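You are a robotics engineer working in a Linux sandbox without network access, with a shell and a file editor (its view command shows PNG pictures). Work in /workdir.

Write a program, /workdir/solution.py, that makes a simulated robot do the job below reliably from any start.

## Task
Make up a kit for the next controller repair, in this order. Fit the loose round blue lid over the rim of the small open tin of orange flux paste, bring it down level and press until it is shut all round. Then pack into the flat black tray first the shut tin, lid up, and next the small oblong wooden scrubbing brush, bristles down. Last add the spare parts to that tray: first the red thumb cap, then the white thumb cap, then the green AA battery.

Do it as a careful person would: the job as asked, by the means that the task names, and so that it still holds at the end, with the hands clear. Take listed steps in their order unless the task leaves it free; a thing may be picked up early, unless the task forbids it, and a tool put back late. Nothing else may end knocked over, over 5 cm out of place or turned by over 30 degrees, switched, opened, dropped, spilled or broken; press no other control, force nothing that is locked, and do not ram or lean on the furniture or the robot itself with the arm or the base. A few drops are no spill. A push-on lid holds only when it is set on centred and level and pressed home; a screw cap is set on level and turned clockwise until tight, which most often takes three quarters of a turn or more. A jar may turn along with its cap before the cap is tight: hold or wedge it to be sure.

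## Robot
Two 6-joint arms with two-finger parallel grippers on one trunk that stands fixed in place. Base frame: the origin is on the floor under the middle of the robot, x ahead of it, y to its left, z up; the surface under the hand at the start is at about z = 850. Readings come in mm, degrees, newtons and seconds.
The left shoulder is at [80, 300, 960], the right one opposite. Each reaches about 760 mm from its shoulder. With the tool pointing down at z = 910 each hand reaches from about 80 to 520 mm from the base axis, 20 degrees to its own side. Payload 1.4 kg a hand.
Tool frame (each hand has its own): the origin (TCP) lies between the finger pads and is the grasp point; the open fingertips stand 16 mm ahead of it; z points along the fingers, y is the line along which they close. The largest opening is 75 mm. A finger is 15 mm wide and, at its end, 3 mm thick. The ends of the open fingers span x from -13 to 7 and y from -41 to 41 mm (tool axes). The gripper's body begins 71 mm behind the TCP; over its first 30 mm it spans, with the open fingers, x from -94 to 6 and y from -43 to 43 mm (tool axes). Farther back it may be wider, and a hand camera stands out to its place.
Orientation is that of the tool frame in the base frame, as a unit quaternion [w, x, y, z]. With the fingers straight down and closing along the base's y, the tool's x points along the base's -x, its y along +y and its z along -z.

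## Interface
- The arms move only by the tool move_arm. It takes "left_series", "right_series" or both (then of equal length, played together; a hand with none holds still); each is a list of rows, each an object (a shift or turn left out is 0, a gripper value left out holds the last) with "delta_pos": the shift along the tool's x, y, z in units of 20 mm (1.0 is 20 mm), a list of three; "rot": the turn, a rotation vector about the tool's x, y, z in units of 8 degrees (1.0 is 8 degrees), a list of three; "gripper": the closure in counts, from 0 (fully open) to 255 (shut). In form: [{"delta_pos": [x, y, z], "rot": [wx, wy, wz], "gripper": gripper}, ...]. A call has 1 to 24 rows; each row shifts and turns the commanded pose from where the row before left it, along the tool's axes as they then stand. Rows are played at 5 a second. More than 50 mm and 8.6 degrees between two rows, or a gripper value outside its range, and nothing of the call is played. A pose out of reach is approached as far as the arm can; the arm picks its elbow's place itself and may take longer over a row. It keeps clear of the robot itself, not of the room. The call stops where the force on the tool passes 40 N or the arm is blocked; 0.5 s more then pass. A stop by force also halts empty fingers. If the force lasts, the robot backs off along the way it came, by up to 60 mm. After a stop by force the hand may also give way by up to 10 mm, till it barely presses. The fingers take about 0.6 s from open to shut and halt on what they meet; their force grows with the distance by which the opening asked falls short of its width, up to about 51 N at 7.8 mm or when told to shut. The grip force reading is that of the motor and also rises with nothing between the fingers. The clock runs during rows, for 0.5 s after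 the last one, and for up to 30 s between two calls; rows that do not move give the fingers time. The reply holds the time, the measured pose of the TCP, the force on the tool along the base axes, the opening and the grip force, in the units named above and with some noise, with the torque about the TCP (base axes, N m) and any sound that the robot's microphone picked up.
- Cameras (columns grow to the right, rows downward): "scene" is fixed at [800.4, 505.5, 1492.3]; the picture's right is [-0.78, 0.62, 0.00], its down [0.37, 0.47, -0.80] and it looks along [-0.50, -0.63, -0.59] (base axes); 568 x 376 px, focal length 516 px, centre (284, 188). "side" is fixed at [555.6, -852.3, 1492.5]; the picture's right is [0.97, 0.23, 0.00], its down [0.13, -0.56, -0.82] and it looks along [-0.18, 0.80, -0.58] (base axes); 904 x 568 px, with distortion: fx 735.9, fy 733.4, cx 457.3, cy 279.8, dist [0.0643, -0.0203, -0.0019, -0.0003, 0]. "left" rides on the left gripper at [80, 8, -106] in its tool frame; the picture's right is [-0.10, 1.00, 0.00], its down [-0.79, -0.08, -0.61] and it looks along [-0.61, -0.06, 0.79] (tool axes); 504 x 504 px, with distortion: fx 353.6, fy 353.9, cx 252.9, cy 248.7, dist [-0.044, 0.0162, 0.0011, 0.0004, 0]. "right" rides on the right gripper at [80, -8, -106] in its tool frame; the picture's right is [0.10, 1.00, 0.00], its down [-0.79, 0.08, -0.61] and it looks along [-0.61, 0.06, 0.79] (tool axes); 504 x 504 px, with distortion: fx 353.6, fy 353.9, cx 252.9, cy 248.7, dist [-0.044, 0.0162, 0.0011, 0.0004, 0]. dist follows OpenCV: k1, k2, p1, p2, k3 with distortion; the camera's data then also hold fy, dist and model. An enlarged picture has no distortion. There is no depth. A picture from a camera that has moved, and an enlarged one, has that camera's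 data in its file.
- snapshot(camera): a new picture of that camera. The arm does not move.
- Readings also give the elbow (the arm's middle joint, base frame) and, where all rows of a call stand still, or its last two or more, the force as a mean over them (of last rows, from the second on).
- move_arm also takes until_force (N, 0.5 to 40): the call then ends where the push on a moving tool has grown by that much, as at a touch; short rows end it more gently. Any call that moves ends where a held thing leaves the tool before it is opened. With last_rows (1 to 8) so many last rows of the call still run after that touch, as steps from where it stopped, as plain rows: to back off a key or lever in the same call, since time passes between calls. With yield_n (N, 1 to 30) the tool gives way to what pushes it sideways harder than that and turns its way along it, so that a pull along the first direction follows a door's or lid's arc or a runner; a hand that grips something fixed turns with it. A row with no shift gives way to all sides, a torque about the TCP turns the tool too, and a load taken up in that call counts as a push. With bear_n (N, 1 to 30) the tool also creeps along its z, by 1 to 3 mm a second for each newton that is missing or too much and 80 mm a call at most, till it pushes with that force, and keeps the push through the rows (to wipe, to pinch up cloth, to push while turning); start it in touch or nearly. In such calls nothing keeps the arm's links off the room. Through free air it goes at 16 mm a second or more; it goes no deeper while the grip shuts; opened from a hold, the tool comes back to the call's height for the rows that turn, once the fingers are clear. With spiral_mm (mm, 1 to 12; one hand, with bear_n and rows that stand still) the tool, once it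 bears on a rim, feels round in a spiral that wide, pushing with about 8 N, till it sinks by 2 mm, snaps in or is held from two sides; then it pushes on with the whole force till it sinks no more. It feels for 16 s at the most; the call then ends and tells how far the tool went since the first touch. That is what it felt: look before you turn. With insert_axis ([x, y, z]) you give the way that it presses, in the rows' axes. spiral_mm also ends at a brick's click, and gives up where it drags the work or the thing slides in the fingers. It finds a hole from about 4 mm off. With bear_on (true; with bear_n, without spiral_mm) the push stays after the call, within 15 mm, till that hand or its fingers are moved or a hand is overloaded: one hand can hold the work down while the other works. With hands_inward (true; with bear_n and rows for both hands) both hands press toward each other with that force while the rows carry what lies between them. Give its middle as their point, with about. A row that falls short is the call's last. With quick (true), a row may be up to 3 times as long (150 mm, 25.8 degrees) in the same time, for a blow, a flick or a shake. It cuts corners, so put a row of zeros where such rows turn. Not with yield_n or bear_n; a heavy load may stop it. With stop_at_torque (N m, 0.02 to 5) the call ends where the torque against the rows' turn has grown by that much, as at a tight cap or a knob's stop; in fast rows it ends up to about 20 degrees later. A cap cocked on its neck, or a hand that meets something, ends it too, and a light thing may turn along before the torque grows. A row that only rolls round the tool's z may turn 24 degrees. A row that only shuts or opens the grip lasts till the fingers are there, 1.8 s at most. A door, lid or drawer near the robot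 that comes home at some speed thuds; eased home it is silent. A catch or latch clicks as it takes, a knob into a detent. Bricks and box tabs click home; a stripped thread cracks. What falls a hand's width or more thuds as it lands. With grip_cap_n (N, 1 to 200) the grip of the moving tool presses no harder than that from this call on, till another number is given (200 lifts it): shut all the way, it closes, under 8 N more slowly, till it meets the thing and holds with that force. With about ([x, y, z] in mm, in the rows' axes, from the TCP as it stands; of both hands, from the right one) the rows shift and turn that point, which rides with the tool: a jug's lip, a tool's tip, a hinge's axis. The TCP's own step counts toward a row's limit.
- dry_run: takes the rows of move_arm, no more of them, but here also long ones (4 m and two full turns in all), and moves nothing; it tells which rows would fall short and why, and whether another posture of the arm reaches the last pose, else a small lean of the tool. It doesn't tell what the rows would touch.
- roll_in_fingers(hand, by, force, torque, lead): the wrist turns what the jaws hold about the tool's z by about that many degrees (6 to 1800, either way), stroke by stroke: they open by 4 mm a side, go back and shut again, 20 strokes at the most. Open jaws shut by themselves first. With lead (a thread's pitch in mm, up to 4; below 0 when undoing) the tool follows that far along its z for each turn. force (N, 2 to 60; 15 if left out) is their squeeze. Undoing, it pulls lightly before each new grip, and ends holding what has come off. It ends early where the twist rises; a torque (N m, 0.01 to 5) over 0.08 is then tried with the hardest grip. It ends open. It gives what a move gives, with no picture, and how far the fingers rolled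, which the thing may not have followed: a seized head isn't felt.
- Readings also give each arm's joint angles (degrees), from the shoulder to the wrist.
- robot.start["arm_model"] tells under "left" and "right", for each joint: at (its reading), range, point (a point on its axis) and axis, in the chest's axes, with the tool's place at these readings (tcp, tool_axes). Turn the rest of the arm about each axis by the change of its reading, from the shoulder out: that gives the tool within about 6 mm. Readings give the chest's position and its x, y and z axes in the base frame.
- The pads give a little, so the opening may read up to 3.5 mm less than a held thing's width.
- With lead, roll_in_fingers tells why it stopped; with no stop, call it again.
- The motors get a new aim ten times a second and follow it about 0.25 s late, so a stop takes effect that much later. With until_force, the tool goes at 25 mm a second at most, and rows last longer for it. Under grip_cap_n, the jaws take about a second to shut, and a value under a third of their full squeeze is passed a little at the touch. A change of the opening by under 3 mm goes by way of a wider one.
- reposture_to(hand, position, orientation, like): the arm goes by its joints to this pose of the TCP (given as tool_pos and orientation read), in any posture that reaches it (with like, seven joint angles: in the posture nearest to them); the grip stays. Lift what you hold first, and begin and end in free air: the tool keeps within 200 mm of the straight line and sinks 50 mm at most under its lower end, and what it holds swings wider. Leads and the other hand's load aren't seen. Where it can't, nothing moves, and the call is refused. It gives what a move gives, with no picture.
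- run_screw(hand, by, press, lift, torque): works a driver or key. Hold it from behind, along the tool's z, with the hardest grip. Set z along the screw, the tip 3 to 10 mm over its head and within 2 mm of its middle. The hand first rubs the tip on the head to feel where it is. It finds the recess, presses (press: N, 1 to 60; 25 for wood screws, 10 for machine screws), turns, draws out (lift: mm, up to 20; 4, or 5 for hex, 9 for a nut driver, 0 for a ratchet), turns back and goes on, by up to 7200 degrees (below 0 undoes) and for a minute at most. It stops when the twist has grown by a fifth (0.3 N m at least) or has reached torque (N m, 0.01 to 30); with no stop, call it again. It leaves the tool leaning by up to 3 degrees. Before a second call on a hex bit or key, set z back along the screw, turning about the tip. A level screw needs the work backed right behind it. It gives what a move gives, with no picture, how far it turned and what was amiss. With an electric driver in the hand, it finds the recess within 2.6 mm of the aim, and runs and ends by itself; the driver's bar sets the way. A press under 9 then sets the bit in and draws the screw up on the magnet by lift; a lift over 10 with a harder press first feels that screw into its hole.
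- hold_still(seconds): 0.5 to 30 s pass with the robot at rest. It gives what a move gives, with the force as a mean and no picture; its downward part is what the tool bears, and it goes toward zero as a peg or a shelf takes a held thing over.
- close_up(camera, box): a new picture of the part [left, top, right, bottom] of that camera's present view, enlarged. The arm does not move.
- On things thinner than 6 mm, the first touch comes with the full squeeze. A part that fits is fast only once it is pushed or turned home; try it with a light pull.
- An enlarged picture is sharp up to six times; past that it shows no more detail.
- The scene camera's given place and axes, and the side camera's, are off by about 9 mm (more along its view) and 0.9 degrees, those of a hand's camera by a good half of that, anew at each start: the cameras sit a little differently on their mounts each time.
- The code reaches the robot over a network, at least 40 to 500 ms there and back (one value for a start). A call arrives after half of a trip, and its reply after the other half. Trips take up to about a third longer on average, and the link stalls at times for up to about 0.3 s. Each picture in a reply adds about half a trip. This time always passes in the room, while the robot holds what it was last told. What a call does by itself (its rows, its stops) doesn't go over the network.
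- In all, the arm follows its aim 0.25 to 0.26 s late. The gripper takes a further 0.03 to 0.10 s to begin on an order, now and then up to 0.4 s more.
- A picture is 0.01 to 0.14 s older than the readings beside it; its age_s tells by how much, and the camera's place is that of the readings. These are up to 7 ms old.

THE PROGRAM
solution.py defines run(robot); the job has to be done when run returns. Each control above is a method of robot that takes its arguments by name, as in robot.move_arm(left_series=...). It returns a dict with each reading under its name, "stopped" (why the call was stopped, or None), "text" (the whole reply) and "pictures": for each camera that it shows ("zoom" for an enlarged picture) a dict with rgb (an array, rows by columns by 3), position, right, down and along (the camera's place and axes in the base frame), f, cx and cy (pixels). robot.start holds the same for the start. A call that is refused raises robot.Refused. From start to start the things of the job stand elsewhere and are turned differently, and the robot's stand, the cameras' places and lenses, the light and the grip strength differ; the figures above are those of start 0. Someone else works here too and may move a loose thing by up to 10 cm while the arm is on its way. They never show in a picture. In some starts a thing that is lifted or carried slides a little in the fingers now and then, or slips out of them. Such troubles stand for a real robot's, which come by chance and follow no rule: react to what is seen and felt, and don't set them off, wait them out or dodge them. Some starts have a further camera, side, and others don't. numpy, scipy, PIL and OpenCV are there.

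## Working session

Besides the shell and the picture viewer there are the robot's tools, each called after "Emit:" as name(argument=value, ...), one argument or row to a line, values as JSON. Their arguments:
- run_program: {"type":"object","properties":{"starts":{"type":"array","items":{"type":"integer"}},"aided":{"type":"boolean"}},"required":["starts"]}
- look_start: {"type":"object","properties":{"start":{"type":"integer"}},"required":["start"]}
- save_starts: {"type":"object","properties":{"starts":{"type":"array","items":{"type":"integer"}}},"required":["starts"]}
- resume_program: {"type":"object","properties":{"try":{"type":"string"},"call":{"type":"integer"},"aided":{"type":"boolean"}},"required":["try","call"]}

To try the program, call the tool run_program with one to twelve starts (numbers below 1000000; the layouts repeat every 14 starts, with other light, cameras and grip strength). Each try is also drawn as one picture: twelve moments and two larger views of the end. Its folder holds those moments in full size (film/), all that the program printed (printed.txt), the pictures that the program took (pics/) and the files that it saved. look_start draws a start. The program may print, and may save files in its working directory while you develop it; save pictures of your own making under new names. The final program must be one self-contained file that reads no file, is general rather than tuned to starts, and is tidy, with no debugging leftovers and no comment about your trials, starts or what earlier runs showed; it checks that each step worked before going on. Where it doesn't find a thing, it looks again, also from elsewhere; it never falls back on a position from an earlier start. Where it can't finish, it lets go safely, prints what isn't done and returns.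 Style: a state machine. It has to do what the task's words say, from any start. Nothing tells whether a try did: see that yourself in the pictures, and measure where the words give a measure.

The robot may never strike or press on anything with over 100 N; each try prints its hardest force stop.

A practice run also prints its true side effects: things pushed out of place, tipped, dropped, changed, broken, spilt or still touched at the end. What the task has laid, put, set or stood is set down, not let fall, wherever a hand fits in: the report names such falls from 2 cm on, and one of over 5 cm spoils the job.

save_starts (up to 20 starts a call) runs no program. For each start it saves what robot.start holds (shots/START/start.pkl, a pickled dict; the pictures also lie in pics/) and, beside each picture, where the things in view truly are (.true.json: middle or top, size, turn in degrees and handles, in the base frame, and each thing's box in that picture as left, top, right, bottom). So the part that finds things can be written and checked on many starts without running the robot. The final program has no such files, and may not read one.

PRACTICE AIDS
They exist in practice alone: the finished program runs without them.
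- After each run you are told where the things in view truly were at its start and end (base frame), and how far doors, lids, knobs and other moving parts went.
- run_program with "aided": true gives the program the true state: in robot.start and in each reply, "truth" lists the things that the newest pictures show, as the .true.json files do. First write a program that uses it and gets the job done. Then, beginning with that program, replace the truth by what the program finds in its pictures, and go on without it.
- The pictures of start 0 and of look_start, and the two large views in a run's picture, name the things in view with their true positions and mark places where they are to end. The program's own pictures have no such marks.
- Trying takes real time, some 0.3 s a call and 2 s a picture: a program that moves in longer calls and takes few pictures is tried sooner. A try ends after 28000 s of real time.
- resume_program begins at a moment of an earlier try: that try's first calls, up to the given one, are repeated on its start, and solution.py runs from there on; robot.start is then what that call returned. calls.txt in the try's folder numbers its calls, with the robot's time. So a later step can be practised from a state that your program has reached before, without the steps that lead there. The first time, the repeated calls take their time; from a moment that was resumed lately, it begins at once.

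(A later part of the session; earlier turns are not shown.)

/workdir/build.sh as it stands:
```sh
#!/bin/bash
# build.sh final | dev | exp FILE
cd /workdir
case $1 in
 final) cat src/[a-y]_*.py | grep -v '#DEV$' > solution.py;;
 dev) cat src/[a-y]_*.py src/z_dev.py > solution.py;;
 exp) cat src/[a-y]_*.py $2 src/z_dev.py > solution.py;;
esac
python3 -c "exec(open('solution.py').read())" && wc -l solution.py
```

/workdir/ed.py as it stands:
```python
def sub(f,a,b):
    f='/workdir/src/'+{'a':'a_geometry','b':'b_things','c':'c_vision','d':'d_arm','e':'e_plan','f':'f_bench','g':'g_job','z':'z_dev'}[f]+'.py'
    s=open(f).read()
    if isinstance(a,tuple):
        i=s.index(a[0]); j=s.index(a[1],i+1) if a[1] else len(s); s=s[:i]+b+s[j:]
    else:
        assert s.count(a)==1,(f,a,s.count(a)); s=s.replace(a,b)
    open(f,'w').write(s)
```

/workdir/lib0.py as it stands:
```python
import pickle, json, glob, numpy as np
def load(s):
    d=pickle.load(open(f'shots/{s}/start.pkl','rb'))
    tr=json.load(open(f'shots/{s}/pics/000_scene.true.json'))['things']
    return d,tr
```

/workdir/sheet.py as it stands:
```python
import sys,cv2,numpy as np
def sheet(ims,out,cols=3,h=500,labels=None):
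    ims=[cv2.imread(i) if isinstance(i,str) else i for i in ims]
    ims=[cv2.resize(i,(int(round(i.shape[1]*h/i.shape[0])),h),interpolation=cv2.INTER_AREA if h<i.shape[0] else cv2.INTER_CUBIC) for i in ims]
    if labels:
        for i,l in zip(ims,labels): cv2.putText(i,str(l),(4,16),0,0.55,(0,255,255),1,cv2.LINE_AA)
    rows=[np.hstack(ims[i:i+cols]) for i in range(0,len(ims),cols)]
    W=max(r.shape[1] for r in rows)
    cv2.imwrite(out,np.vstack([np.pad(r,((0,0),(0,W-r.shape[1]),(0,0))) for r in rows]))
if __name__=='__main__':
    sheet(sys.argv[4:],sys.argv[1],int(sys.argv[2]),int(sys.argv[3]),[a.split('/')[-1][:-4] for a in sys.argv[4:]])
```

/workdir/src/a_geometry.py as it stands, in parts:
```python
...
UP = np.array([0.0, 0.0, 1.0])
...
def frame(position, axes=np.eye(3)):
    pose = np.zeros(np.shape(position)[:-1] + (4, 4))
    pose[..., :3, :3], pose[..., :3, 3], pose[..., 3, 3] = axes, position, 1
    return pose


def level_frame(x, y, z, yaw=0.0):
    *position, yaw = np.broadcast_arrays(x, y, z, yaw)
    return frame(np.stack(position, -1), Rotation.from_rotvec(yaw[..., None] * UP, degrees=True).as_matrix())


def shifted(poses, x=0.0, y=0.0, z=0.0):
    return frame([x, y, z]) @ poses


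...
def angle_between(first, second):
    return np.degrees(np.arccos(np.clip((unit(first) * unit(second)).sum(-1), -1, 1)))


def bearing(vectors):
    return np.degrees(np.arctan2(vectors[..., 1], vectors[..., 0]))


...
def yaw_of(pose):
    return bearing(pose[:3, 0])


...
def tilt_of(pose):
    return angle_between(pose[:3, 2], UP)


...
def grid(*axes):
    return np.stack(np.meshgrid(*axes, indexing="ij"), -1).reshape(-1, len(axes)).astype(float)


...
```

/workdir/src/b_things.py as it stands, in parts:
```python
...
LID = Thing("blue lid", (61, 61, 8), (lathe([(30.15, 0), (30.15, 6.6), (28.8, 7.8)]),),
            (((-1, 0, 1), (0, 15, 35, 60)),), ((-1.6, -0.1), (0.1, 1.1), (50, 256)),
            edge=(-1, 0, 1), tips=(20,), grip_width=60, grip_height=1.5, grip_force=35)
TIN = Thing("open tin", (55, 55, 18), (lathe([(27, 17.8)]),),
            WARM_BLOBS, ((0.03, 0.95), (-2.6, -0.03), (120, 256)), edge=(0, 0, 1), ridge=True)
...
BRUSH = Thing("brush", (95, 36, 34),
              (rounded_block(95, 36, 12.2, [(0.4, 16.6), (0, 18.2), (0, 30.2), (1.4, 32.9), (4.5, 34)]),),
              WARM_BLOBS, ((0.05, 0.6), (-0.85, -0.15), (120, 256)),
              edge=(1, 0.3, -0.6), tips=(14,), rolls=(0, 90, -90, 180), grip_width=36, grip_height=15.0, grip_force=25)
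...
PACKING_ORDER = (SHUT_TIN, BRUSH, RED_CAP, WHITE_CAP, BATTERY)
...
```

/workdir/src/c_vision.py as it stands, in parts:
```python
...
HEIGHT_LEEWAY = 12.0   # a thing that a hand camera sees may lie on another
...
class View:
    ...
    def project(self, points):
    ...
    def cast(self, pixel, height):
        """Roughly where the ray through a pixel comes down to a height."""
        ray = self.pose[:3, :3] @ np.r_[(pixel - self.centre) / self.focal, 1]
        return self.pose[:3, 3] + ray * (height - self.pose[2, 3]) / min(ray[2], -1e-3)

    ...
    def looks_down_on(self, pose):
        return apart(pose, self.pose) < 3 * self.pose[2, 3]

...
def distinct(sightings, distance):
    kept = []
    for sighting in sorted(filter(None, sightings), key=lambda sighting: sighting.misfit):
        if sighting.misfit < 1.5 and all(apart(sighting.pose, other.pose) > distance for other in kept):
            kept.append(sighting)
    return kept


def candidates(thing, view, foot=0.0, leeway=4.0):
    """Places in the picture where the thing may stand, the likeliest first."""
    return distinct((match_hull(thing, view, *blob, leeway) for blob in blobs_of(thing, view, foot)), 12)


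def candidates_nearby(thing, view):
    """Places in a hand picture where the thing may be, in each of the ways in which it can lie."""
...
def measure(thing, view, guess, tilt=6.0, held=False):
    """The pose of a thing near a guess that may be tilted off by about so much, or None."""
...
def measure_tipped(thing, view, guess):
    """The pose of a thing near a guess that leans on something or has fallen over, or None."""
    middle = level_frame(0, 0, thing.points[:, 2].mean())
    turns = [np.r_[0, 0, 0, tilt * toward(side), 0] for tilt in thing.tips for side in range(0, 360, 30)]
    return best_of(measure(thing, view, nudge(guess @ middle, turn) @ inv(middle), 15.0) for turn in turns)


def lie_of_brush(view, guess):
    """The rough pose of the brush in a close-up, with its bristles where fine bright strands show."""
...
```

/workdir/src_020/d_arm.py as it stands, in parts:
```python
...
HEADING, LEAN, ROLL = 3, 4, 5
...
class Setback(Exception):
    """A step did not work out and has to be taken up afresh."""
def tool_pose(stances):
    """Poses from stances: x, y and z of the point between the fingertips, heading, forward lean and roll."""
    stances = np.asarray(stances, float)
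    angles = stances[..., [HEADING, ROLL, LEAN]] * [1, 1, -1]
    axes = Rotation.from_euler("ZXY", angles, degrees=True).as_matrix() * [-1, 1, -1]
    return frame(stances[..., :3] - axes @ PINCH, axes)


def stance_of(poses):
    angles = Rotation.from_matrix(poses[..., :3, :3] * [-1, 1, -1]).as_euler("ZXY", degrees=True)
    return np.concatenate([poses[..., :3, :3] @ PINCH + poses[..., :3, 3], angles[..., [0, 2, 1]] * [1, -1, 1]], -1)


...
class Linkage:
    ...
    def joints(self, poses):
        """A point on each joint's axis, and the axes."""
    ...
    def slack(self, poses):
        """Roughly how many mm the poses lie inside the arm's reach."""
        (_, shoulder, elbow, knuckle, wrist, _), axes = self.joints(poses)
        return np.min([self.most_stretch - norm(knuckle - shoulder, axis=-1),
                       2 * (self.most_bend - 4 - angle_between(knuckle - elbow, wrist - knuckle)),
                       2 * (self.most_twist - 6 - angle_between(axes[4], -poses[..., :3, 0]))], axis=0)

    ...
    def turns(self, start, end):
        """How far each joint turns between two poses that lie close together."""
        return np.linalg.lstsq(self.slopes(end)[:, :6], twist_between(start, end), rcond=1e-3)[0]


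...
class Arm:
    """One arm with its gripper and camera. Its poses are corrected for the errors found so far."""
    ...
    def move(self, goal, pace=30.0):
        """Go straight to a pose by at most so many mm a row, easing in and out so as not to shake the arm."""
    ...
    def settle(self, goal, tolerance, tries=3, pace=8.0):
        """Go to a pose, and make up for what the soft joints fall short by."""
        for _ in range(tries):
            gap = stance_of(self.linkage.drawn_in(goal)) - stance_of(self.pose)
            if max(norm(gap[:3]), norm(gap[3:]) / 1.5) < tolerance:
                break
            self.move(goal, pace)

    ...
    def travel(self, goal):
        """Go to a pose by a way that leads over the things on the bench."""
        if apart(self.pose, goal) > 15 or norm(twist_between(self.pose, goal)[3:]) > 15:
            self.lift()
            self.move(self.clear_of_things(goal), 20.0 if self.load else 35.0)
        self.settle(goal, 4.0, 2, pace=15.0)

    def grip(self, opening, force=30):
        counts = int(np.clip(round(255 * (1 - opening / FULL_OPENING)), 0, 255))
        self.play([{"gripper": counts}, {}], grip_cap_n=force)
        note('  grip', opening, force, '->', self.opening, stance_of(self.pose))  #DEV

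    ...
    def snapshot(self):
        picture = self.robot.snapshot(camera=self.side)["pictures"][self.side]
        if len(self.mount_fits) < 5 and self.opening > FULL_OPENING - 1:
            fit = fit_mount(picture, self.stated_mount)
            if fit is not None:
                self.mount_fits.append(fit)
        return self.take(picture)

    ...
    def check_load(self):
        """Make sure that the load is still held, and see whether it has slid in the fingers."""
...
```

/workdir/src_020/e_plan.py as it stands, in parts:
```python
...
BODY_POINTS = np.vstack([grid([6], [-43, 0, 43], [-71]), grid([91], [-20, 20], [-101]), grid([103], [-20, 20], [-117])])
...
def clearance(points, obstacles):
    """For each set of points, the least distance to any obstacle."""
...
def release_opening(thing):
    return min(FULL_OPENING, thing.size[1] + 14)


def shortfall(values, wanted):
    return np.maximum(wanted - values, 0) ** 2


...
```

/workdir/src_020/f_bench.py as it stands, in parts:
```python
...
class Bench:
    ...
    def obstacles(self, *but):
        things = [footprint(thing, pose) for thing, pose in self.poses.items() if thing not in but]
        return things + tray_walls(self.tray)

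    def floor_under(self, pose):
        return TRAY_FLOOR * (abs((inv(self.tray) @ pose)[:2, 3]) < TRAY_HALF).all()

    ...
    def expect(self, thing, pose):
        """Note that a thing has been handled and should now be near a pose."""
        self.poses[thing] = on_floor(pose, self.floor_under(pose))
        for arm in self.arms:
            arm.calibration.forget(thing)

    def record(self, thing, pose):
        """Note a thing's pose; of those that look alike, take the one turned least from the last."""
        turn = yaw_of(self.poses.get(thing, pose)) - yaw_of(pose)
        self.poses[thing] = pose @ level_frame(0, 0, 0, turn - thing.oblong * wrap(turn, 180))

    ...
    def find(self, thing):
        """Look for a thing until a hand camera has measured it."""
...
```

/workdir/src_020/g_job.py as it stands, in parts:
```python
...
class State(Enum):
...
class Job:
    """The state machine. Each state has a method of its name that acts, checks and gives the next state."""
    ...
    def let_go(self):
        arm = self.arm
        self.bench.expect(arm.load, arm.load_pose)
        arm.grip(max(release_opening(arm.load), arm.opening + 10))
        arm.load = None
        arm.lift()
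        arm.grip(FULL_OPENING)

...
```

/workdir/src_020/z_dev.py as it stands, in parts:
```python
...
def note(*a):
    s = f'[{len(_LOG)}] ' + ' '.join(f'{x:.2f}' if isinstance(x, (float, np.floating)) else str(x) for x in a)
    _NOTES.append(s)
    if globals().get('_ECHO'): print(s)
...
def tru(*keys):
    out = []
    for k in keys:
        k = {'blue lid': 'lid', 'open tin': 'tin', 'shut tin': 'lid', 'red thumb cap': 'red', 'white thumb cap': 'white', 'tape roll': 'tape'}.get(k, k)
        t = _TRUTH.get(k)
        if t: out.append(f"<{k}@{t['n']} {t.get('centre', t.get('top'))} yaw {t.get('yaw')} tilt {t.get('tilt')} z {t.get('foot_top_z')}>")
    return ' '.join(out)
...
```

View /workdir/v/a.png

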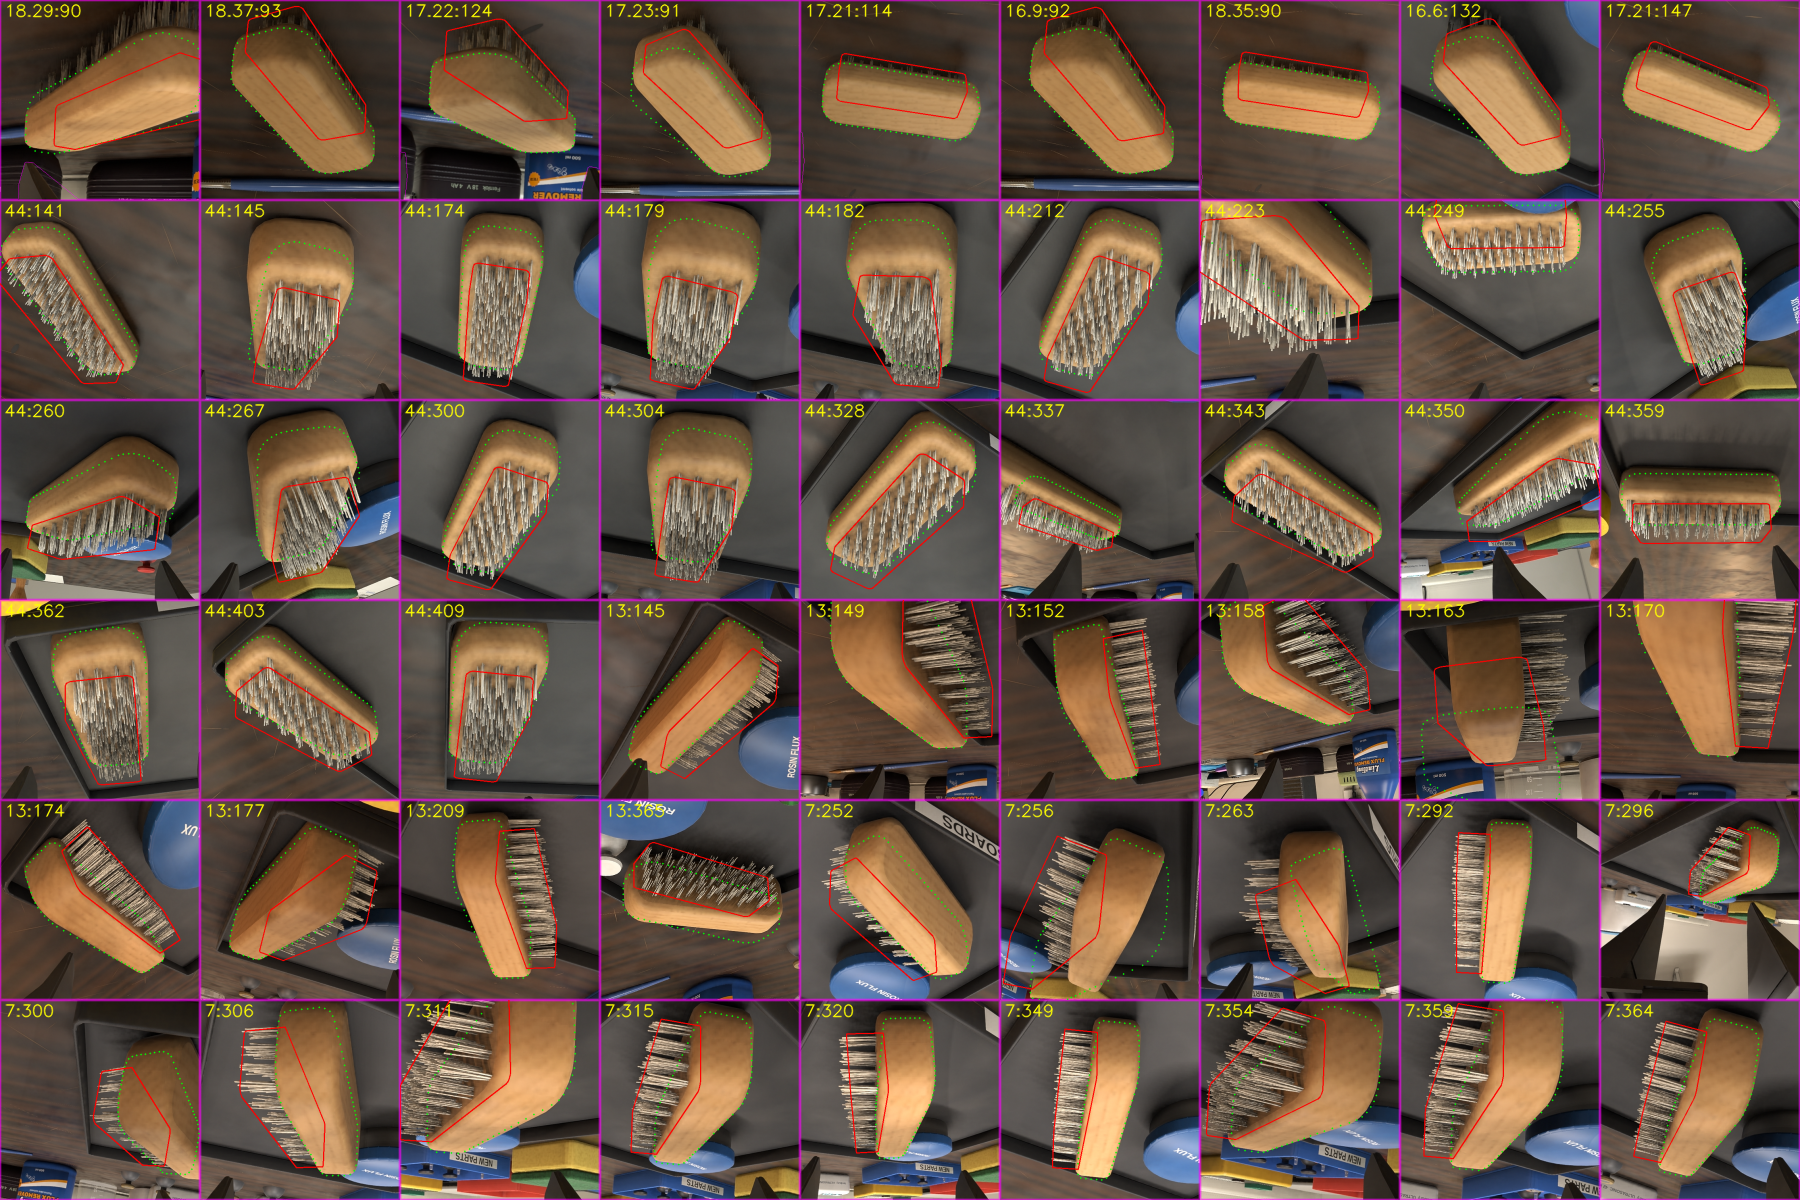

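```bash
cd /workdir && cat > e44.py <<'E'
from dev import *
st,L=pickle.load(open('runs/020_start13/log.pkl','rb'))
class R: start=st
for side in ('right',):
    m=st['arm_model'][side]; print(m['range'],m['at'])
    a=Arm(R,side); k=a.linkage; print(k.base,k.offset,k.upper,k.fore,k.link,k.wrist,k.most_bend,k.most_twist)
    for reach in (340,380,420,460,500,560):
      for roll in (74,-74):
        h=tool_pose([80+reach,-300,32,-90*np.sign(roll),0,roll])
        (b,s,e,kn,w,_),ax=k.joints(h)
        print(reach,roll,h[:3,2].round(2),h[:3,0].round(2),'slack',k.slack(h).round(),'elbow',e,'knuckle',kn,'bend',angle_between(kn-e,w-kn).round(),'elb',angle_between(s-e,kn-e).round())
    way=np.linspace([560,-200,65,10,20,0],[540,-330,67,-95,0,74],8)
    print(k.slack(tool_pose(way)))
    print([k.turns(*p).round() for p in pairwise(tool_pose(way))])
E
python3 e44.py
```

```text
[[-148.0, 173.0], [-88.0, 118.0], [0.0, 0.0], [2.0, 175.0], [-88.0, 88.0], [2.0, 178.0], [-118.0, 118.0]] [-38.5, 27.96, 0.0, 90.99, 60.41, 90.69, -38.38]
[  59.9 -299.9  109.4] 20.00624902374255 264.0016856006794 252.21361977498358 73.94560750746987 [ -44.     0.  -166.3] 101.74905794349917 118.0
340 74 [ 1.   0.  -0.3] [-0.  1.  0.] slack 50.0 elbow [ 176.5 -326.9  353.8] knuckle [ 180.9 -328.   101.7] bend 73.0 elb 23.0
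340 -74 [ 1.  -0.  -0.3] [-0. -1.  0.] slack 50.0 elbow [ 176.8 -272.9  353.7] knuckle [ 180.9 -272.   101.6] bend 73.0 elb 23.0
380 74 [ 1.   0.  -0.3] [-0.  1.  0.] slack 50.0 elbow [ 184.1 -323.7  351. ] knuckle [ 220.3 -330.6  101.5] bend 65.0 elb 32.0
380 -74 [ 1.  -0.  -0.3] [-0. -1.  0.] slack 50.0 elbow [ 184.2 -276.2  350.9] knuckle [ 220.3 -269.3  101.4] bend 65.0 elb 32.0
420 74 [ 1.   0.  -0.3] [-0.  1.  0.] slack 49.0 elbow [ 196.6 -322.2  345.3] knuckle [ 260.  -332.5  101.4] bend 59.0 elb 41.0
420 -74 [ 1.  -0.  -0.3] [-0. -1.  0.] slack 49.0 elbow [ 196.7 -277.7  345.3] knuckle [ 259.9 -267.4  101.3] bend 59.0 elb 41.0
460 74 [ 1.   0.  -0.3] [-0.  1.  0.] slack 48.0 elbow [ 211.6 -321.5  337.3] knuckle [ 299.7 -334.   101.4] bend 53.0 elb 51.0
460 -74 [ 1.  -0.  -0.3] [-0. -1.  0.] slack 48.0 elbow [ 211.7 -278.4  337.3] knuckle [ 299.7 -266.   101.3] bend 53.0 elb 51.0
500 74 [ 1.   0.  -0.3] [-0.  1.  0.] slack 48.0 elbow [ 228.  -321.1  327.1] knuckle [ 339.6 -335.1  101.3] bend 47.0 elb 61.0
500 -74 [ 1.  -0.  -0.3] [-0. -1.  0.] slack 48.0 elbow [ 228.  -278.8  327. ] knuckle [ 339.5 -264.9  101.2] bend 47.0 elb 61.0
560 74 [ 1.   0.  -0.3] [-0.  1.  0.] slack 47.0 elbow [ 254.1 -320.8  306.8] knuckle [ 399.4 -336.4  101.3] bend 38.0 elb 77.0
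560 -74 [ 1.  -0.  -0.3] [-0. -1.  0.] slack 47.0 elbow [ 254.1 -279.1  306.8] knuckle [ 399.4 -263.6  101.2] bend 39.0 elb 77.0
[ 16.2  19.5  40.4  77.9 119.6  90.6  64.7  47.3]
[array([-6., -2.,  4., -1.,  7., 12.]), array([-6., -6., 12., -9.,  7., 12.]), array([ -5.,  -7.,  16., -15.,   6.,  14.]), array([ -4.,  -6.,  17., -20.,   2.,  15.]), array([ -2.,  -4.,  16., -24.,  -2.,  15.]), array([  0.,   1.,  13., -26.,  -8.,  12.]), array([  2.,   8.,   8., -26., -13.,   7.])]
```

View /workdir/runs/021_start44/pics/395_side.png

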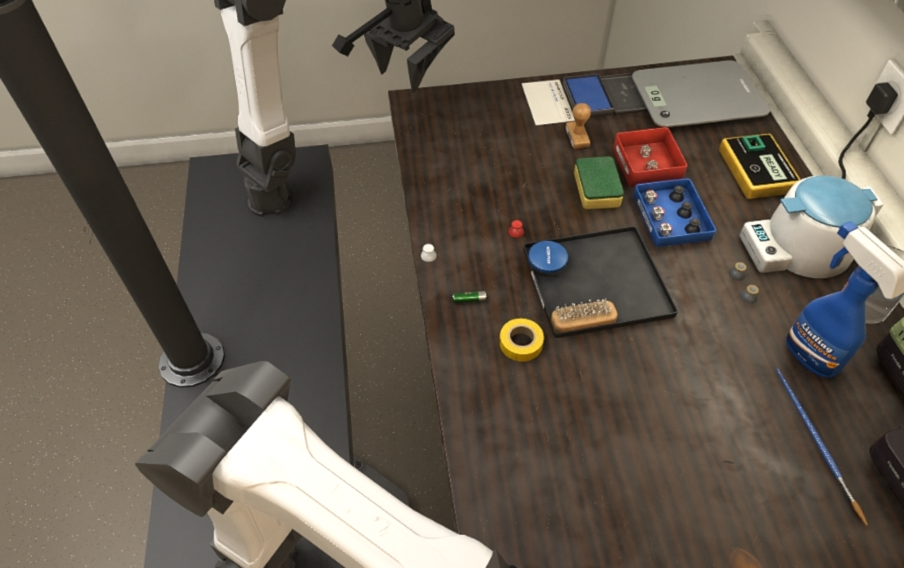

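```bash
cd /workdir && python3 - <<'E'
from ed import sub
sub('c','''        return match.misfit - 3 * (bristly * bristles).sum() / max(wood.sum(), 1)
''','''        return match.misfit + 0.3 * is_toppled(match.pose) - 4 * (bristly * bristles).sum() / max(wood.sum(), 1)
''')
sub('a','''def apart(first''','''def is_toppled(pose):
    return tilt_of(pose) > 60


def apart(first''')
sub('e','''def viewing_pose(''','''def plan_rolling(arm, brush, obstacles):
    """A hand pose, rolled nearly level over a free patch, that turns the back of the held brush most upward."""
    ahead, aside, roll = grid([395, 420], np.arange(-200, 201, 20), [-74, 74]).T
    outward = bearing(np.c_[ahead, aside])
    hands = tool_pose(np.c_[arm.base + np.c_[ahead, aside], 0 * roll + 33, outward - 90 * np.sign(roll), 0 * roll, roll])
    backs = (hands @ inv(arm.pose) @ brush)[:, 2, 2]
    room = clearance(carry(hands, [[0, 0, -45]]) * [1, 1, 0], obstacles)
    return hands[(shortfall(room, 140) / 10 + norm(hands[:, :2, 3] - brush[:2, 3], axis=1) / 4 - 100 * backs).argmin()]


def viewing_pose(''')
sub('f','''        self.tray = None
''','''        self.tray = None
        self.toppled_brush = None   # the full pose of the brush while it is not on its bristles
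''')
sub('f','''        sighting = measure(thing, view, guess) or measure_tipped(thing, view, guess)
''','''        if thing is BRUSH:
            guess = lie_of_brush(view, guess)
            self.toppled_brush = guess if is_toppled(guess) else None
            if is_toppled(guess):
                middle = view.cast(view.project(carry(guess, 17 * UP)), self.floor_under(guess) + 17.5)
                self.record(BRUSH, level_frame(*middle - 11 * UP, yaw_of(guess)))
                self.askew.add(BRUSH)
                note('seen TOPPLED brush', middle, yaw_of(guess), guess[:3, 2], tru('brush'))  #DEV
                return True
        sighting = measure(thing, view, guess) or measure_tipped(thing, view, guess)
''')
sub('f','''[match for match in candidates(thing, view, 0, HEIGHT_LEEWAY) if view.looks_down_on(match.pose)]''','''distinct(candidates_nearby(thing, view), max(12, thing.size[0] / 3))''')
sub('g','''    CARRY = auto()''','''    ROLL_BRUSH = auto()
    CARRY = auto()''')
sub('g','''    def let_go(self):
        arm = self.arm
        self.bench.expect(arm.load, arm.load_pose)
        arm.grip(max(release_opening(arm.load), arm.opening + 10))
        arm.load = None
''','''    def let_go(self, retreat=0.0):
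        arm = self.arm
        self.bench.expect(arm.load, arm.load_pose)
        arm.grip(max(release_opening(arm.load), arm.opening + 10))
        arm.load = None
        if retreat:
            arm.move(arm.pose @ frame(-retreat * UP), pace=4.0)
''')
sub('g','''else hold
        arm.check_load()
''','''else hold
        if thing is BRUSH and self.bench.toppled_brush is not None:
            return State.ROLL_BRUSH
        arm.check_load()
''')
sub('g','''    def carry(self):''','''    def roll_brush(self):
        """Give the toppled brush most of a quarter turn toward its bristles, and let it settle on the bench."""
        arm = self.arm
        hand = plan_rolling(arm, self.bench.toppled_brush, self.bench.obstacles(BRUSH))
        arm.travel(shifted(hand, z=35))
        arm.settle(shifted(hand, z=10), 2.0)
        arm.settle(hand, 1.5, pace=3.0)
        self.let_go(retreat=35)
        return State.FIND_NEXT

    def carry(self):''')
E
cat > x6.py <<'E'


# ---- righting test: only the brush; it is let go from a rolled hand several times
_rng = np.random.default_rng()
_count = [0]
_carry, _let_go = Job.carry, Job.let_go
def _find_lid(self):
    self.bench.find(LID); self.bench.find(TIN)
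    self.tin_shut = True; self.packed = [t for t in PACKING_ORDER if t is not BRUSH]
    return State.FIND_NEXT
def _carry2(self):
    if _count[0] >= 3: return _carry(self)
    _count[0] += 1
    arm, b = self.arm, self.bench
    if _count[0] == 1: _count.append(b.poses[BRUSH][:2, 3].copy())
    p = [_count[1], b.tray[:2, 3] + _rng.uniform(-40, 40, 2), b.tray[:2, 3] + [0, -_rng.uniform(60, 130)]][_count[0] - 1]
    for _ in range(200):
        roll = _rng.choice([-1, 1]) * _rng.uniform(40, 70)
        h = tool_pose([*p, 65, bearing(p - arm.base) + _rng.uniform(-60, 60), stance_of(arm.hold)[LEAN], roll])
        if arm.linkage.slack(h) > 10 and carry(h, BODY_POINTS)[:, 2].min() > 35: break
    arm.travel(h)
    with suppress(Setback): arm.grip(75)
    with suppress(Setback): arm.move(arm.pose @ frame(-40 * UP))
    with suppress(Setback): arm.grip(0)
    self.visits.clear()
    raise Setback("TEST DROP")
def _let_go2(self, retreat=0.0):
    if retreat:
        self.robot.snapshot(camera=self.arm.side); note('  ROLLED', stance_of(self.arm.pose), tru('brush'))
    _let_go(self, retreat)
Job.find_lid, Job.carry, Job.let_go = _find_lid, _carry2, _let_go2
Job.inspect = lambda self: State.DONE
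E
./build.sh exp x6.py
```

```text
1587 solution.py
```

Emit:
run_program(
  starts=[0,1,2,3],
  aided=true,
)

```text
start 0: the program ran to its end; ended at 213 s after 116 calls; force stops 0; side effects: none; picture: runs/022_start0/film.png
truly, at the start (base frame, mm): flux tin middle [450.0, -295.0, 859.0], turned -56.0 degrees; board tray top [570.0, -20.0, 852.0], turned -90.0 degrees; board brush middle [559.0, -334.0, 867.0], turned 6.0 degrees; spare thumb cap middle [464.0, 147.0, 859.0], turned -167.0 degrees; spare thumb cap middle [382.0, 129.0, 859.0], turned -121.0 degrees; aa battery middle [308.0, 100.0, 857.0], turned -125.0 degrees; rubber stamp middle [615.0, 335.0, 889.0], turned -90.0 degrees; repair ticket middle [587.0, 450.0, 850.0], turned -90.0 degrees; sponge middle [600.0, 170.0, 866.0]; ink pad middle [700.0, 445.0, 858.0], turned -90.0 degrees; scrap tray middle [720.0, 250.0, 867.0], turned -90.0 degrees; worn joystick module middle [723.0, 272.0, 863.0], turned -90.0 degrees; new joystick module middle [696.0, 160.0, 863.0], turned -90.0 degrees; worn joystick module middle [723.0, 233.0, 863.0], turned -50.0 degrees; new joystick module middle [696.0, 122.0, 863.0], turned -90.0 degrees; tweezers leg middle [646.0, -670.0, 853.0], turned to -0.0 degrees (shut 0.0, open 4.0)
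truly, at the end (base frame, mm): flux tin middle [450.0, -295.0, 859.0], turned -56.0 degrees; board tray top [570.0, -20.0, 852.0], turned -90.0 degrees; board brush middle [534.0, -28.0, 869.0], turned 30.0 degrees; spare thumb cap middle [464.0, 147.0, 859.0], turned -167.0 degrees; spare thumb cap middle [382.0, 129.0, 859.0], turned -121.0 degrees; aa battery middle [308.0, 100.0, 857.0], turned -125.0 degrees; insulating tape middle [420.0, -90.0, 859.0], turned -90.0 degrees; board tray middle [570.0, -20.0, 856.0], turned -90.0 degrees; flux tin lid middle [420.0, -160.0, 854.0], turned -90.0 degrees; sponge middle [600.0, 170.0, 866.0]; new joystick module middle [696.0, 84.0, 863.0], turned -90.0 degrees; repair ticket middle [587.0, 450.0, 850.0], turned -90.0 degrees; new joystick module middle [696.0, 122.0, 863.0], turned -90.0 degrees; used thumb cap middle [778.0, -60.0, 859.0], turned -90.0 degrees; new thumb cap middle [742.0, 84.0, 861.0], turned -90.0 degrees; parts tray middle [720.0, 120.0, 861.0], turned -90.0 degrees
truly, parts that move: tweezers leg turns from 0 (shut) to 4 (open) degrees: -0 at the start, -0 to -0 on the way, -0 at the end; flux remover spray trigger turns from 0 (shut) to 20 (open) degrees: -0 at the start, -0 to -0 on the way, -0 at the end; ultrasonic cleaner start button slides from 0 (shut) to 2 (open) mm: -0 at the start, -0 to -0 on the way, -0 at the end
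CARRY: TEST DROP
CARRY: TEST DROP
CARRY: TEST DROP
calls 116 pics 35 cpu 17

start 1: the program ran to its end; ended at 126 s after 71 calls; force stops 0; side effects: board brush is still touched; picture: runs/022_start1/film.png
truly, at the start (base frame, mm): flux tin middle [519.0, -337.0, 859.0], turned -62.0 degrees; board tray top [620.0, -70.0, 852.0], turned -90.0 degrees; board brush middle [690.0, -353.0, 867.0], turned -41.0 degrees; spare thumb cap middle [512.0, 68.0, 859.0], turned -49.0 degrees; spare thumb cap middle [450.0, 26.0, 859.0], turned 134.0 degrees; aa battery middle [352.0, -54.0, 857.0], turned -126.0 degrees; repair ticket middle [637.0, 400.0, 850.0], turned -90.0 degrees; rubber stamp middle [665.0, 285.0, 889.0], turned -90.0 degrees; sponge middle [650.0, 120.0, 866.0]; ink pad middle [750.0, 395.0, 858.0], turned -90.0 degrees; worn joystick module middle [773.0, 222.0, 863.0], turned -90.0 degrees; scrap tray middle [770.0, 200.0, 867.0], turned -90.0 degrees; new joystick module middle [746.0, 110.0, 863.0], turned -90.0 degrees; flux tin lid middle [470.0, -210.0, 854.0], turned -90.0 degrees; new joystick module middle [746.0, 72.0, 863.0], turned -90.0 degrees; tweezers middle [691.0, -718.0, 853.0], turned -90.0 degrees
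truly, at the end (base frame, mm): flux tin middle [519.0, -337.0, 859.0], turned -62.0 degrees; board tray top [620.0, -70.0, 852.0], turned -90.0 degrees; board brush middle [469.0, -499.0, 879.0], turned 21.0 degrees; spare thumb cap middle [512.0, 68.0, 859.0], turned -49.0 degrees; spare thumb cap middle [450.0, 26.0, 859.0], turned 134.0 degrees; aa battery middle [352.0, -54.0, 857.0], turned -126.0 degrees; flux tin lid middle [470.0, -210.0, 854.0], turned -90.0 degrees; tweezers middle [691.0, -718.0, 853.0], turned -90.0 degrees; tweezers leg middle [696.0, -720.0, 853.0], turned to -0.0 degrees (shut 0.0, open 4.0); insulating tape middle [470.0, -140.0, 859.0], turned -90.0 degrees; pry tool middle [716.0, -705.0, 852.0], turned -94.0 degrees; repair ticket middle [637.0, 400.0, 850.0], turned -90.0 degrees; flux brush middle [818.0, -350.0, 855.0], turned -88.0 degrees; screw tray middle [824.0, -598.0, 854.0], turned -90.0 degrees; rubber stamp middle [665.0, 285.0, 889.0], turned -90.0 degrees; board tray middle [620.0, -70.0, 856.0], turned -90.0 degrees
truly, parts that move: tweezers leg turns from 0 (shut) to 4 (open) degrees: -0 at the start, -0 to -0 on the way, -0 at the end; flux remover spray trigger turns from 0 (shut) to 20 (open) degrees: -0 at the start, -0 to -0 on the way, -0 at the end; battery charger right release latch turns from 0 (shut) to 12 (open) degrees: -0 at the start, -0 to -0 on the way, -0 at the end
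CARRY: TEST DROP
Traceback (most recent call last):
  File "solution.py", line 1581, in run
    try: _run(_Proxy(robot))
         ~~~~^^^^^^^^^^^^^^^
  File "solution.py", line 1505, in run
    Job(robot).run()
    ~~~~~~~~~~~~~~^^
  File "solution.py", line 1260, in run
    state = getattr(self, state.name.lower())()
  File "solution.py", line 1458, in roll_brush
    self.let_go(retreat=35)
    ~~~~~~~~~~~^^^^^^^^^^^^
  File "solution.py", line 1534, in _let_go2
    self.robot.snapshot(camera=self.arm.side); note('  ROLLED', stance_of(self.arm.pose), tru('brush'))
    ^^^^^^^^^^
AttributeError: 'Job' object has no attribute 'robot'

calls 71 pics 21 cpu 12

start 2: the program ran to its end; ended at 253 s after 118 calls; force stops 0; side effects: board brush is still touched; picture: runs/022_start2/film.png
truly, at the start (base frame, mm): flux tin middle [454.0, -277.0, 859.0], turned -33.0 degrees; board tray top [570.0, 30.0, 852.0], turned -90.0 degrees; board brush middle [555.0, -193.0, 867.0], turned 11.0 degrees; spare thumb cap middle [458.0, 177.0, 859.0], turned 23.0 degrees; spare thumb cap middle [309.0, 148.0, 859.0], turned -167.0 degrees; aa battery middle [359.0, 50.0, 857.0], turned 176.0 degrees; sponge middle [600.0, 220.0, 866.0]; rubber stamp middle [615.0, 385.0, 889.0], turned -90.0 degrees; repair ticket middle [587.0, 500.0, 850.0], turned -90.0 degrees; new joystick module middle [696.0, 210.0, 863.0], turned -90.0 degrees; tweezers middle [641.0, -618.0, 853.0], turned -90.0 degrees; scrap tray middle [720.0, 300.0, 867.0], turned -90.0 degrees; board tray middle [570.0, 30.0, 856.0], turned -90.0 degrees; new joystick module middle [696.0, 172.0, 863.0], turned -90.0 degrees; worn joystick module middle [723.0, 322.0, 863.0], turned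 -90.0 degrees; tweezers leg middle [646.0, -620.0, 853.0], turned to -0.0 degrees (shut 0.0, open 4.0)
truly, at the end (base frame, mm): flux tin middle [454.0, -277.0, 859.0], turned -33.0 degrees; board tray top [570.0, 30.0, 852.0], turned -90.0 degrees; board brush middle [484.0, -477.0, 880.0], turned 36.0 degrees; spare thumb cap middle [458.0, 177.0, 859.0], turned 23.0 degrees; spare thumb cap middle [309.0, 148.0, 859.0], turned -167.0 degrees; aa battery middle [359.0, 50.0, 857.0], turned 176.0 degrees; tweezers middle [641.0, -618.0, 853.0], turned -90.0 degrees; tweezers leg middle [646.0, -620.0, 853.0], turned to -0.0 degrees (shut 0.0, open 4.0); pry tool middle [666.0, -605.0, 852.0], turned -94.0 degrees; repair ticket middle [587.0, 500.0, 850.0], turned -90.0 degrees; screw tray middle [774.0, -498.0, 854.0], turned -90.0 degrees; rubber stamp middle [615.0, 385.0, 889.0], turned -90.0 degrees; flux tin lid middle [420.0, -110.0, 854.0], turned -90.0 degrees; flux brush middle [768.0, -250.0, 855.0], turned -88.0 degrees; brass wool tip cleaner middle [838.0, -488.0, 870.0], turned -90.0 degrees; ink pad middle [700.0, 495.0, 858.0], turned -90.0 degrees
truly, parts that move: tweezers leg turns from 0 (shut) to 4 (open) degrees: -0 at the start, -0 to -0 on the way, -0 at the end; flux remover spray trigger turns from 0 (shut) to 20 (open) degrees: -0 at the start, -0 to -0 on the way, -0 at the end; ultrasonic cleaner start button slides from 0 (shut) to 2 (open) mm: -0 at the start, -0 to -0 on the way, -0 at the end
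CARRY: TEST DROP
CARRY: TEST DROP
CARRY: TEST DROP
Traceback (most recent call last):
  File "solution.py", line 1581, in run
    try: _run(_Proxy(robot))
         ~~~~^^^^^^^^^^^^^^^
  File "solution.py", line 1505, in run
    Job(robot).run()
    ~~~~~~~~~~~~~~^^
  File "solution.py", line 1260, in run
    state = getattr(self, state.name.lower())()
  File "solution.py", line 1458, in roll_brush
    self.let_go(retreat=35)
    ~~~~~~~~~~~^^^^^^^^^^^^
  File "solution.py", line 1534, in _let_go2
    self.robot.snapshot(camera=self.arm.side); note('  ROLLED', stance_of(self.arm.pose), tru('brush'))
    ^^^^^^^^^^
AttributeError: 'Job' object has no attribute 'robot'

calls 118 pics 33 cpu 21

start 3: the program ran to its end; ended at 200 s after 106 calls; force stops 0; side effects: board brush is still touched; picture: runs/022_start3/film.png
truly, at the start (base frame, mm): flux tin middle [512.0, -178.0, 859.0], turned 131.0 degrees; board tray top [570.0, -20.0, 852.0], turned -90.0 degrees; board brush middle [510.0, -286.0, 867.0], turned 7.0 degrees; spare thumb cap middle [458.0, 118.0, 859.0], turned -40.0 degrees; spare thumb cap middle [368.0, 77.0, 859.0], turned 70.0 degrees; aa battery middle [371.0, 19.0, 857.0], turned -139.0 degrees; flux tin lid middle [420.0, -160.0, 854.0], turned -90.0 degrees; insulating tape middle [420.0, -90.0, 859.0], turned -90.0 degrees; rubber stamp middle [615.0, 335.0, 889.0], turned -90.0 degrees; sponge middle [600.0, 170.0, 866.0]; repair ticket middle [587.0, 450.0, 850.0], turned -90.0 degrees; ink pad middle [700.0, 445.0, 858.0], turned -90.0 degrees; scrap tray middle [720.0, 250.0, 867.0], turned -90.0 degrees; worn joystick module middle [723.0, 272.0, 863.0], turned -90.0 degrees; new joystick module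 middle [696.0, 160.0, 863.0], turned -90.0 degrees; worn joystick module middle [723.0, 233.0, 863.0], turned -50.0 degrees
truly, at the end (base frame, mm): flux tin middle [512.0, -178.0, 859.0], turned 131.0 degrees; board tray top [570.0, -20.0, 852.0], turned -90.0 degrees; board brush middle [483.0, -325.0, 882.0], turned -62.0 degrees; spare thumb cap middle [458.0, 118.0, 859.0], turned -40.0 degrees; spare thumb cap middle [368.0, 77.0, 859.0], turned 70.0 degrees; aa battery middle [371.0, 19.0, 857.0], turned -139.0 degrees; flux tin lid middle [420.0, -160.0, 854.0], turned -90.0 degrees; insulating tape middle [420.0, -90.0, 859.0], turned -90.0 degrees; flux brush middle [768.0, -300.0, 855.0], turned -88.0 degrees; repair ticket middle [587.0, 450.0, 850.0], turned -90.0 degrees; board tray middle [570.0, -20.0, 856.0], turned -90.0 degrees; rubber stamp middle [615.0, 335.0, 889.0], turned -90.0 degrees; tweezers middle [641.0, -668.0, 853.0], turned -90.0 degrees; pry tool middle [666.0, -655.0, 852.0], turned -94.0 degrees; tweezers leg middle [646.0, -670.0, 853.0], turned to -0.0 degrees (shut 0.0, open 4.0); tool battery middle [855.0, -380.0, 880.0], turned -86.0 degrees
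truly, parts that move: flux remover spray trigger turns from 0 (shut) to 20 (open) degrees: -0 at the start, -0 to -0 on the way, -0 at the end; ultrasonic cleaner start button slides from 0 (shut) to 2 (open) mm: -0 at the start, -0 to -0 on the way, -0 at the end; tweezers leg turns from 0 (shut) to 4 (open) degrees: -0 at the start, -0 to -0 on the way, -0 at the end
GRASP: the right arm was stopped: stopped in row 7 (right hand): the held thing left the tool; the commanded pose is now the measured one
CARRY: TEST DROP
CARRY: TEST DROP
Traceback (most recent call last):
  File "solution.py", line 1581, in run
    try: _run(_Proxy(robot))
         ~~~~^^^^^^^^^^^^^^^
  File "solution.py", line 1505, in run
    Job(robot).run()
    ~~~~~~~~~~~~~~^^
  File "solution.py", line 1260, in run
    state = getattr(self, state.name.lower())()
  File "solution.py", line 1458, in roll_brush
    self.let_go(retreat=35)
    ~~~~~~~~~~~^^^^^^^^^^^^
  File "solution.py", line 1534, in _let_go2
    self.robot.snapshot(camera=self.arm.side); note('  ROLLED', stance_of(self.arm.pose), tru('brush'))
    ^^^^^^^^^^
AttributeError: 'Job' object has no attribute 'robot'

calls 106 pics 30 cpu 20
```

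```bash
cd /workdir && sed -i 's/self.robot.snapshot/self.bench.robot.snapshot/; s/_count\[0\] >= 3/_count[0] >= 6/; s/\[_count\[0\] - 1\]/[(_count[0] - 1) % 3]/; s/uniform(40, 70)/uniform(55, 78)/' x6.py && ./build.sh exp x6.py && cat n.sh && grep -h "TOPPLED\|lie\|grip\|== " runs/022_start1/notes.txt | tail -28 | cut -c1-200; tail -22 runs/022_start1/notes.txt | grep move | cut -c1-200
```

```text
1587 solution.py
#!/bin/bash
# n.sh run from to [grep -v pattern]
awk -v a=${2:-0} -v b=${3:-99999} -F'[][]' '/^\[/{n=$2+0} n>=a && n<=b' /workdir/runs/$1/notes.txt | sed -e 's/  */ /g; s/np.float64(\([0-9]*\.[0-9][0-9]\?\)[0-9]*)/\1/g; s/array//g; s/\. / /g; s/\.0\([],> ]\)/\1/g; s/\[ /[/g; s/ \]/]/g; s/,//g' | grep -Ev "${4:-^$}" | cut -c1-${W:-200}
[35]   grip 0 25 -> 35.60 [ 690.2 -364.    21.   -37.3   49.8   -0. ]
[39] == CARRY brush
[42]   grip 75 30 -> 74.60 [ 692.5 -362.9   66.4   -9.3   49.1   66.1]
[44]   grip 0 30 -> 0.00 [ 659.5 -380.5   79.1   -7.5   50.5   66.1]
[44] == RECOVER brush
[46]   grip 75.00 30 -> 75.10 [ 659.2 -379.5   78.3   -8.    50.    66.2]
[46] == FIND_NEXT brush
[51]     lie 0 1.34 -0.00
[51]     lie 0 1.35 -0.00
[51]     lie 90 0.47 0.22
[51]     lie 180 1.23 -0.34
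[51] seen TOPPLED brush [ 703.6 -351.7   17.5] 15.48 [ 0.3 -1.   0. ] <brush@51 [693.0, -336.0, 868.0] yaw 12.0 tilt 90 z [850.0, 886.0]>
[51] == APPROACH brush
[54]     lie 0 0.94 -0.07
[54]     lie 0 1.49 -0.00
[54]     lie 90 0.59 0.22
[54]     lie 90 0.77 0.38
[54]     lie 90 0.51 -0.35
[54]     lie 90 1.09 -0.33
[54]     lie 90 1.29 -0.35
[54]     lie 180 0.76 -0.25
[54]     lie 180 0.80 -0.23
[54]     lie 180 1.39 -0.26
[54] seen TOPPLED brush [ 697.2 -351.8   17.5] 11.40 [ 0.2 -1.   0. ] <brush@54 [693.0, -336.0, 868.0] yaw 12.0 tilt 90 z [850.0, 886.0]>
[54] == GRASP brush
[55]   grip 69.60 30 -> 69.90 [ 698.3 -352.7   65.7   10.8   45.1   -0.1]
[63]   grip 0 25 -> 33.20 [ 689.3 -352.8   31.5    6.9   45.3   -0.2]
[63] == ROLL_BRUSH brush
[67]   move right [ 455.1 -500.    68.    63.1   -0.   -74. ] off [-0.1  2.3 -6.2 -0.7  1.1  1.1] F [-0.1, 0.6, 3.7] w 33.20
[68]   move right [ 455.1 -500.    68.    63.1   -0.   -74. ] off [-0.4  0.3 -1.5 -0.1  0.1  0.2] F [1.9, 1.5, -3.6] w 33.20
[69]   move right [ 455.1 -500.    43.    63.1   -0.   -74. ] off [ 0.1 -0.4 -1.1 -0.2  0.1  0.4] F [-0.5, -0.1, 1.8] w 33.20
[70]   move right [ 455.1 -500.    33.    63.1   -0.   -74. ] off [-0.2  0.1 -1.7  0.5 -0.4  0.1] F [-0.5, 0.4, 2.3] w 33.20
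[71]   move right [ 455.1 -500.    33.    63.1   -0.   -74. ] off [ 0.4 -0.3  0.6  0.4 -0.3 -0.5] F [1.8, -0.1, -3.2] w 33.20
```

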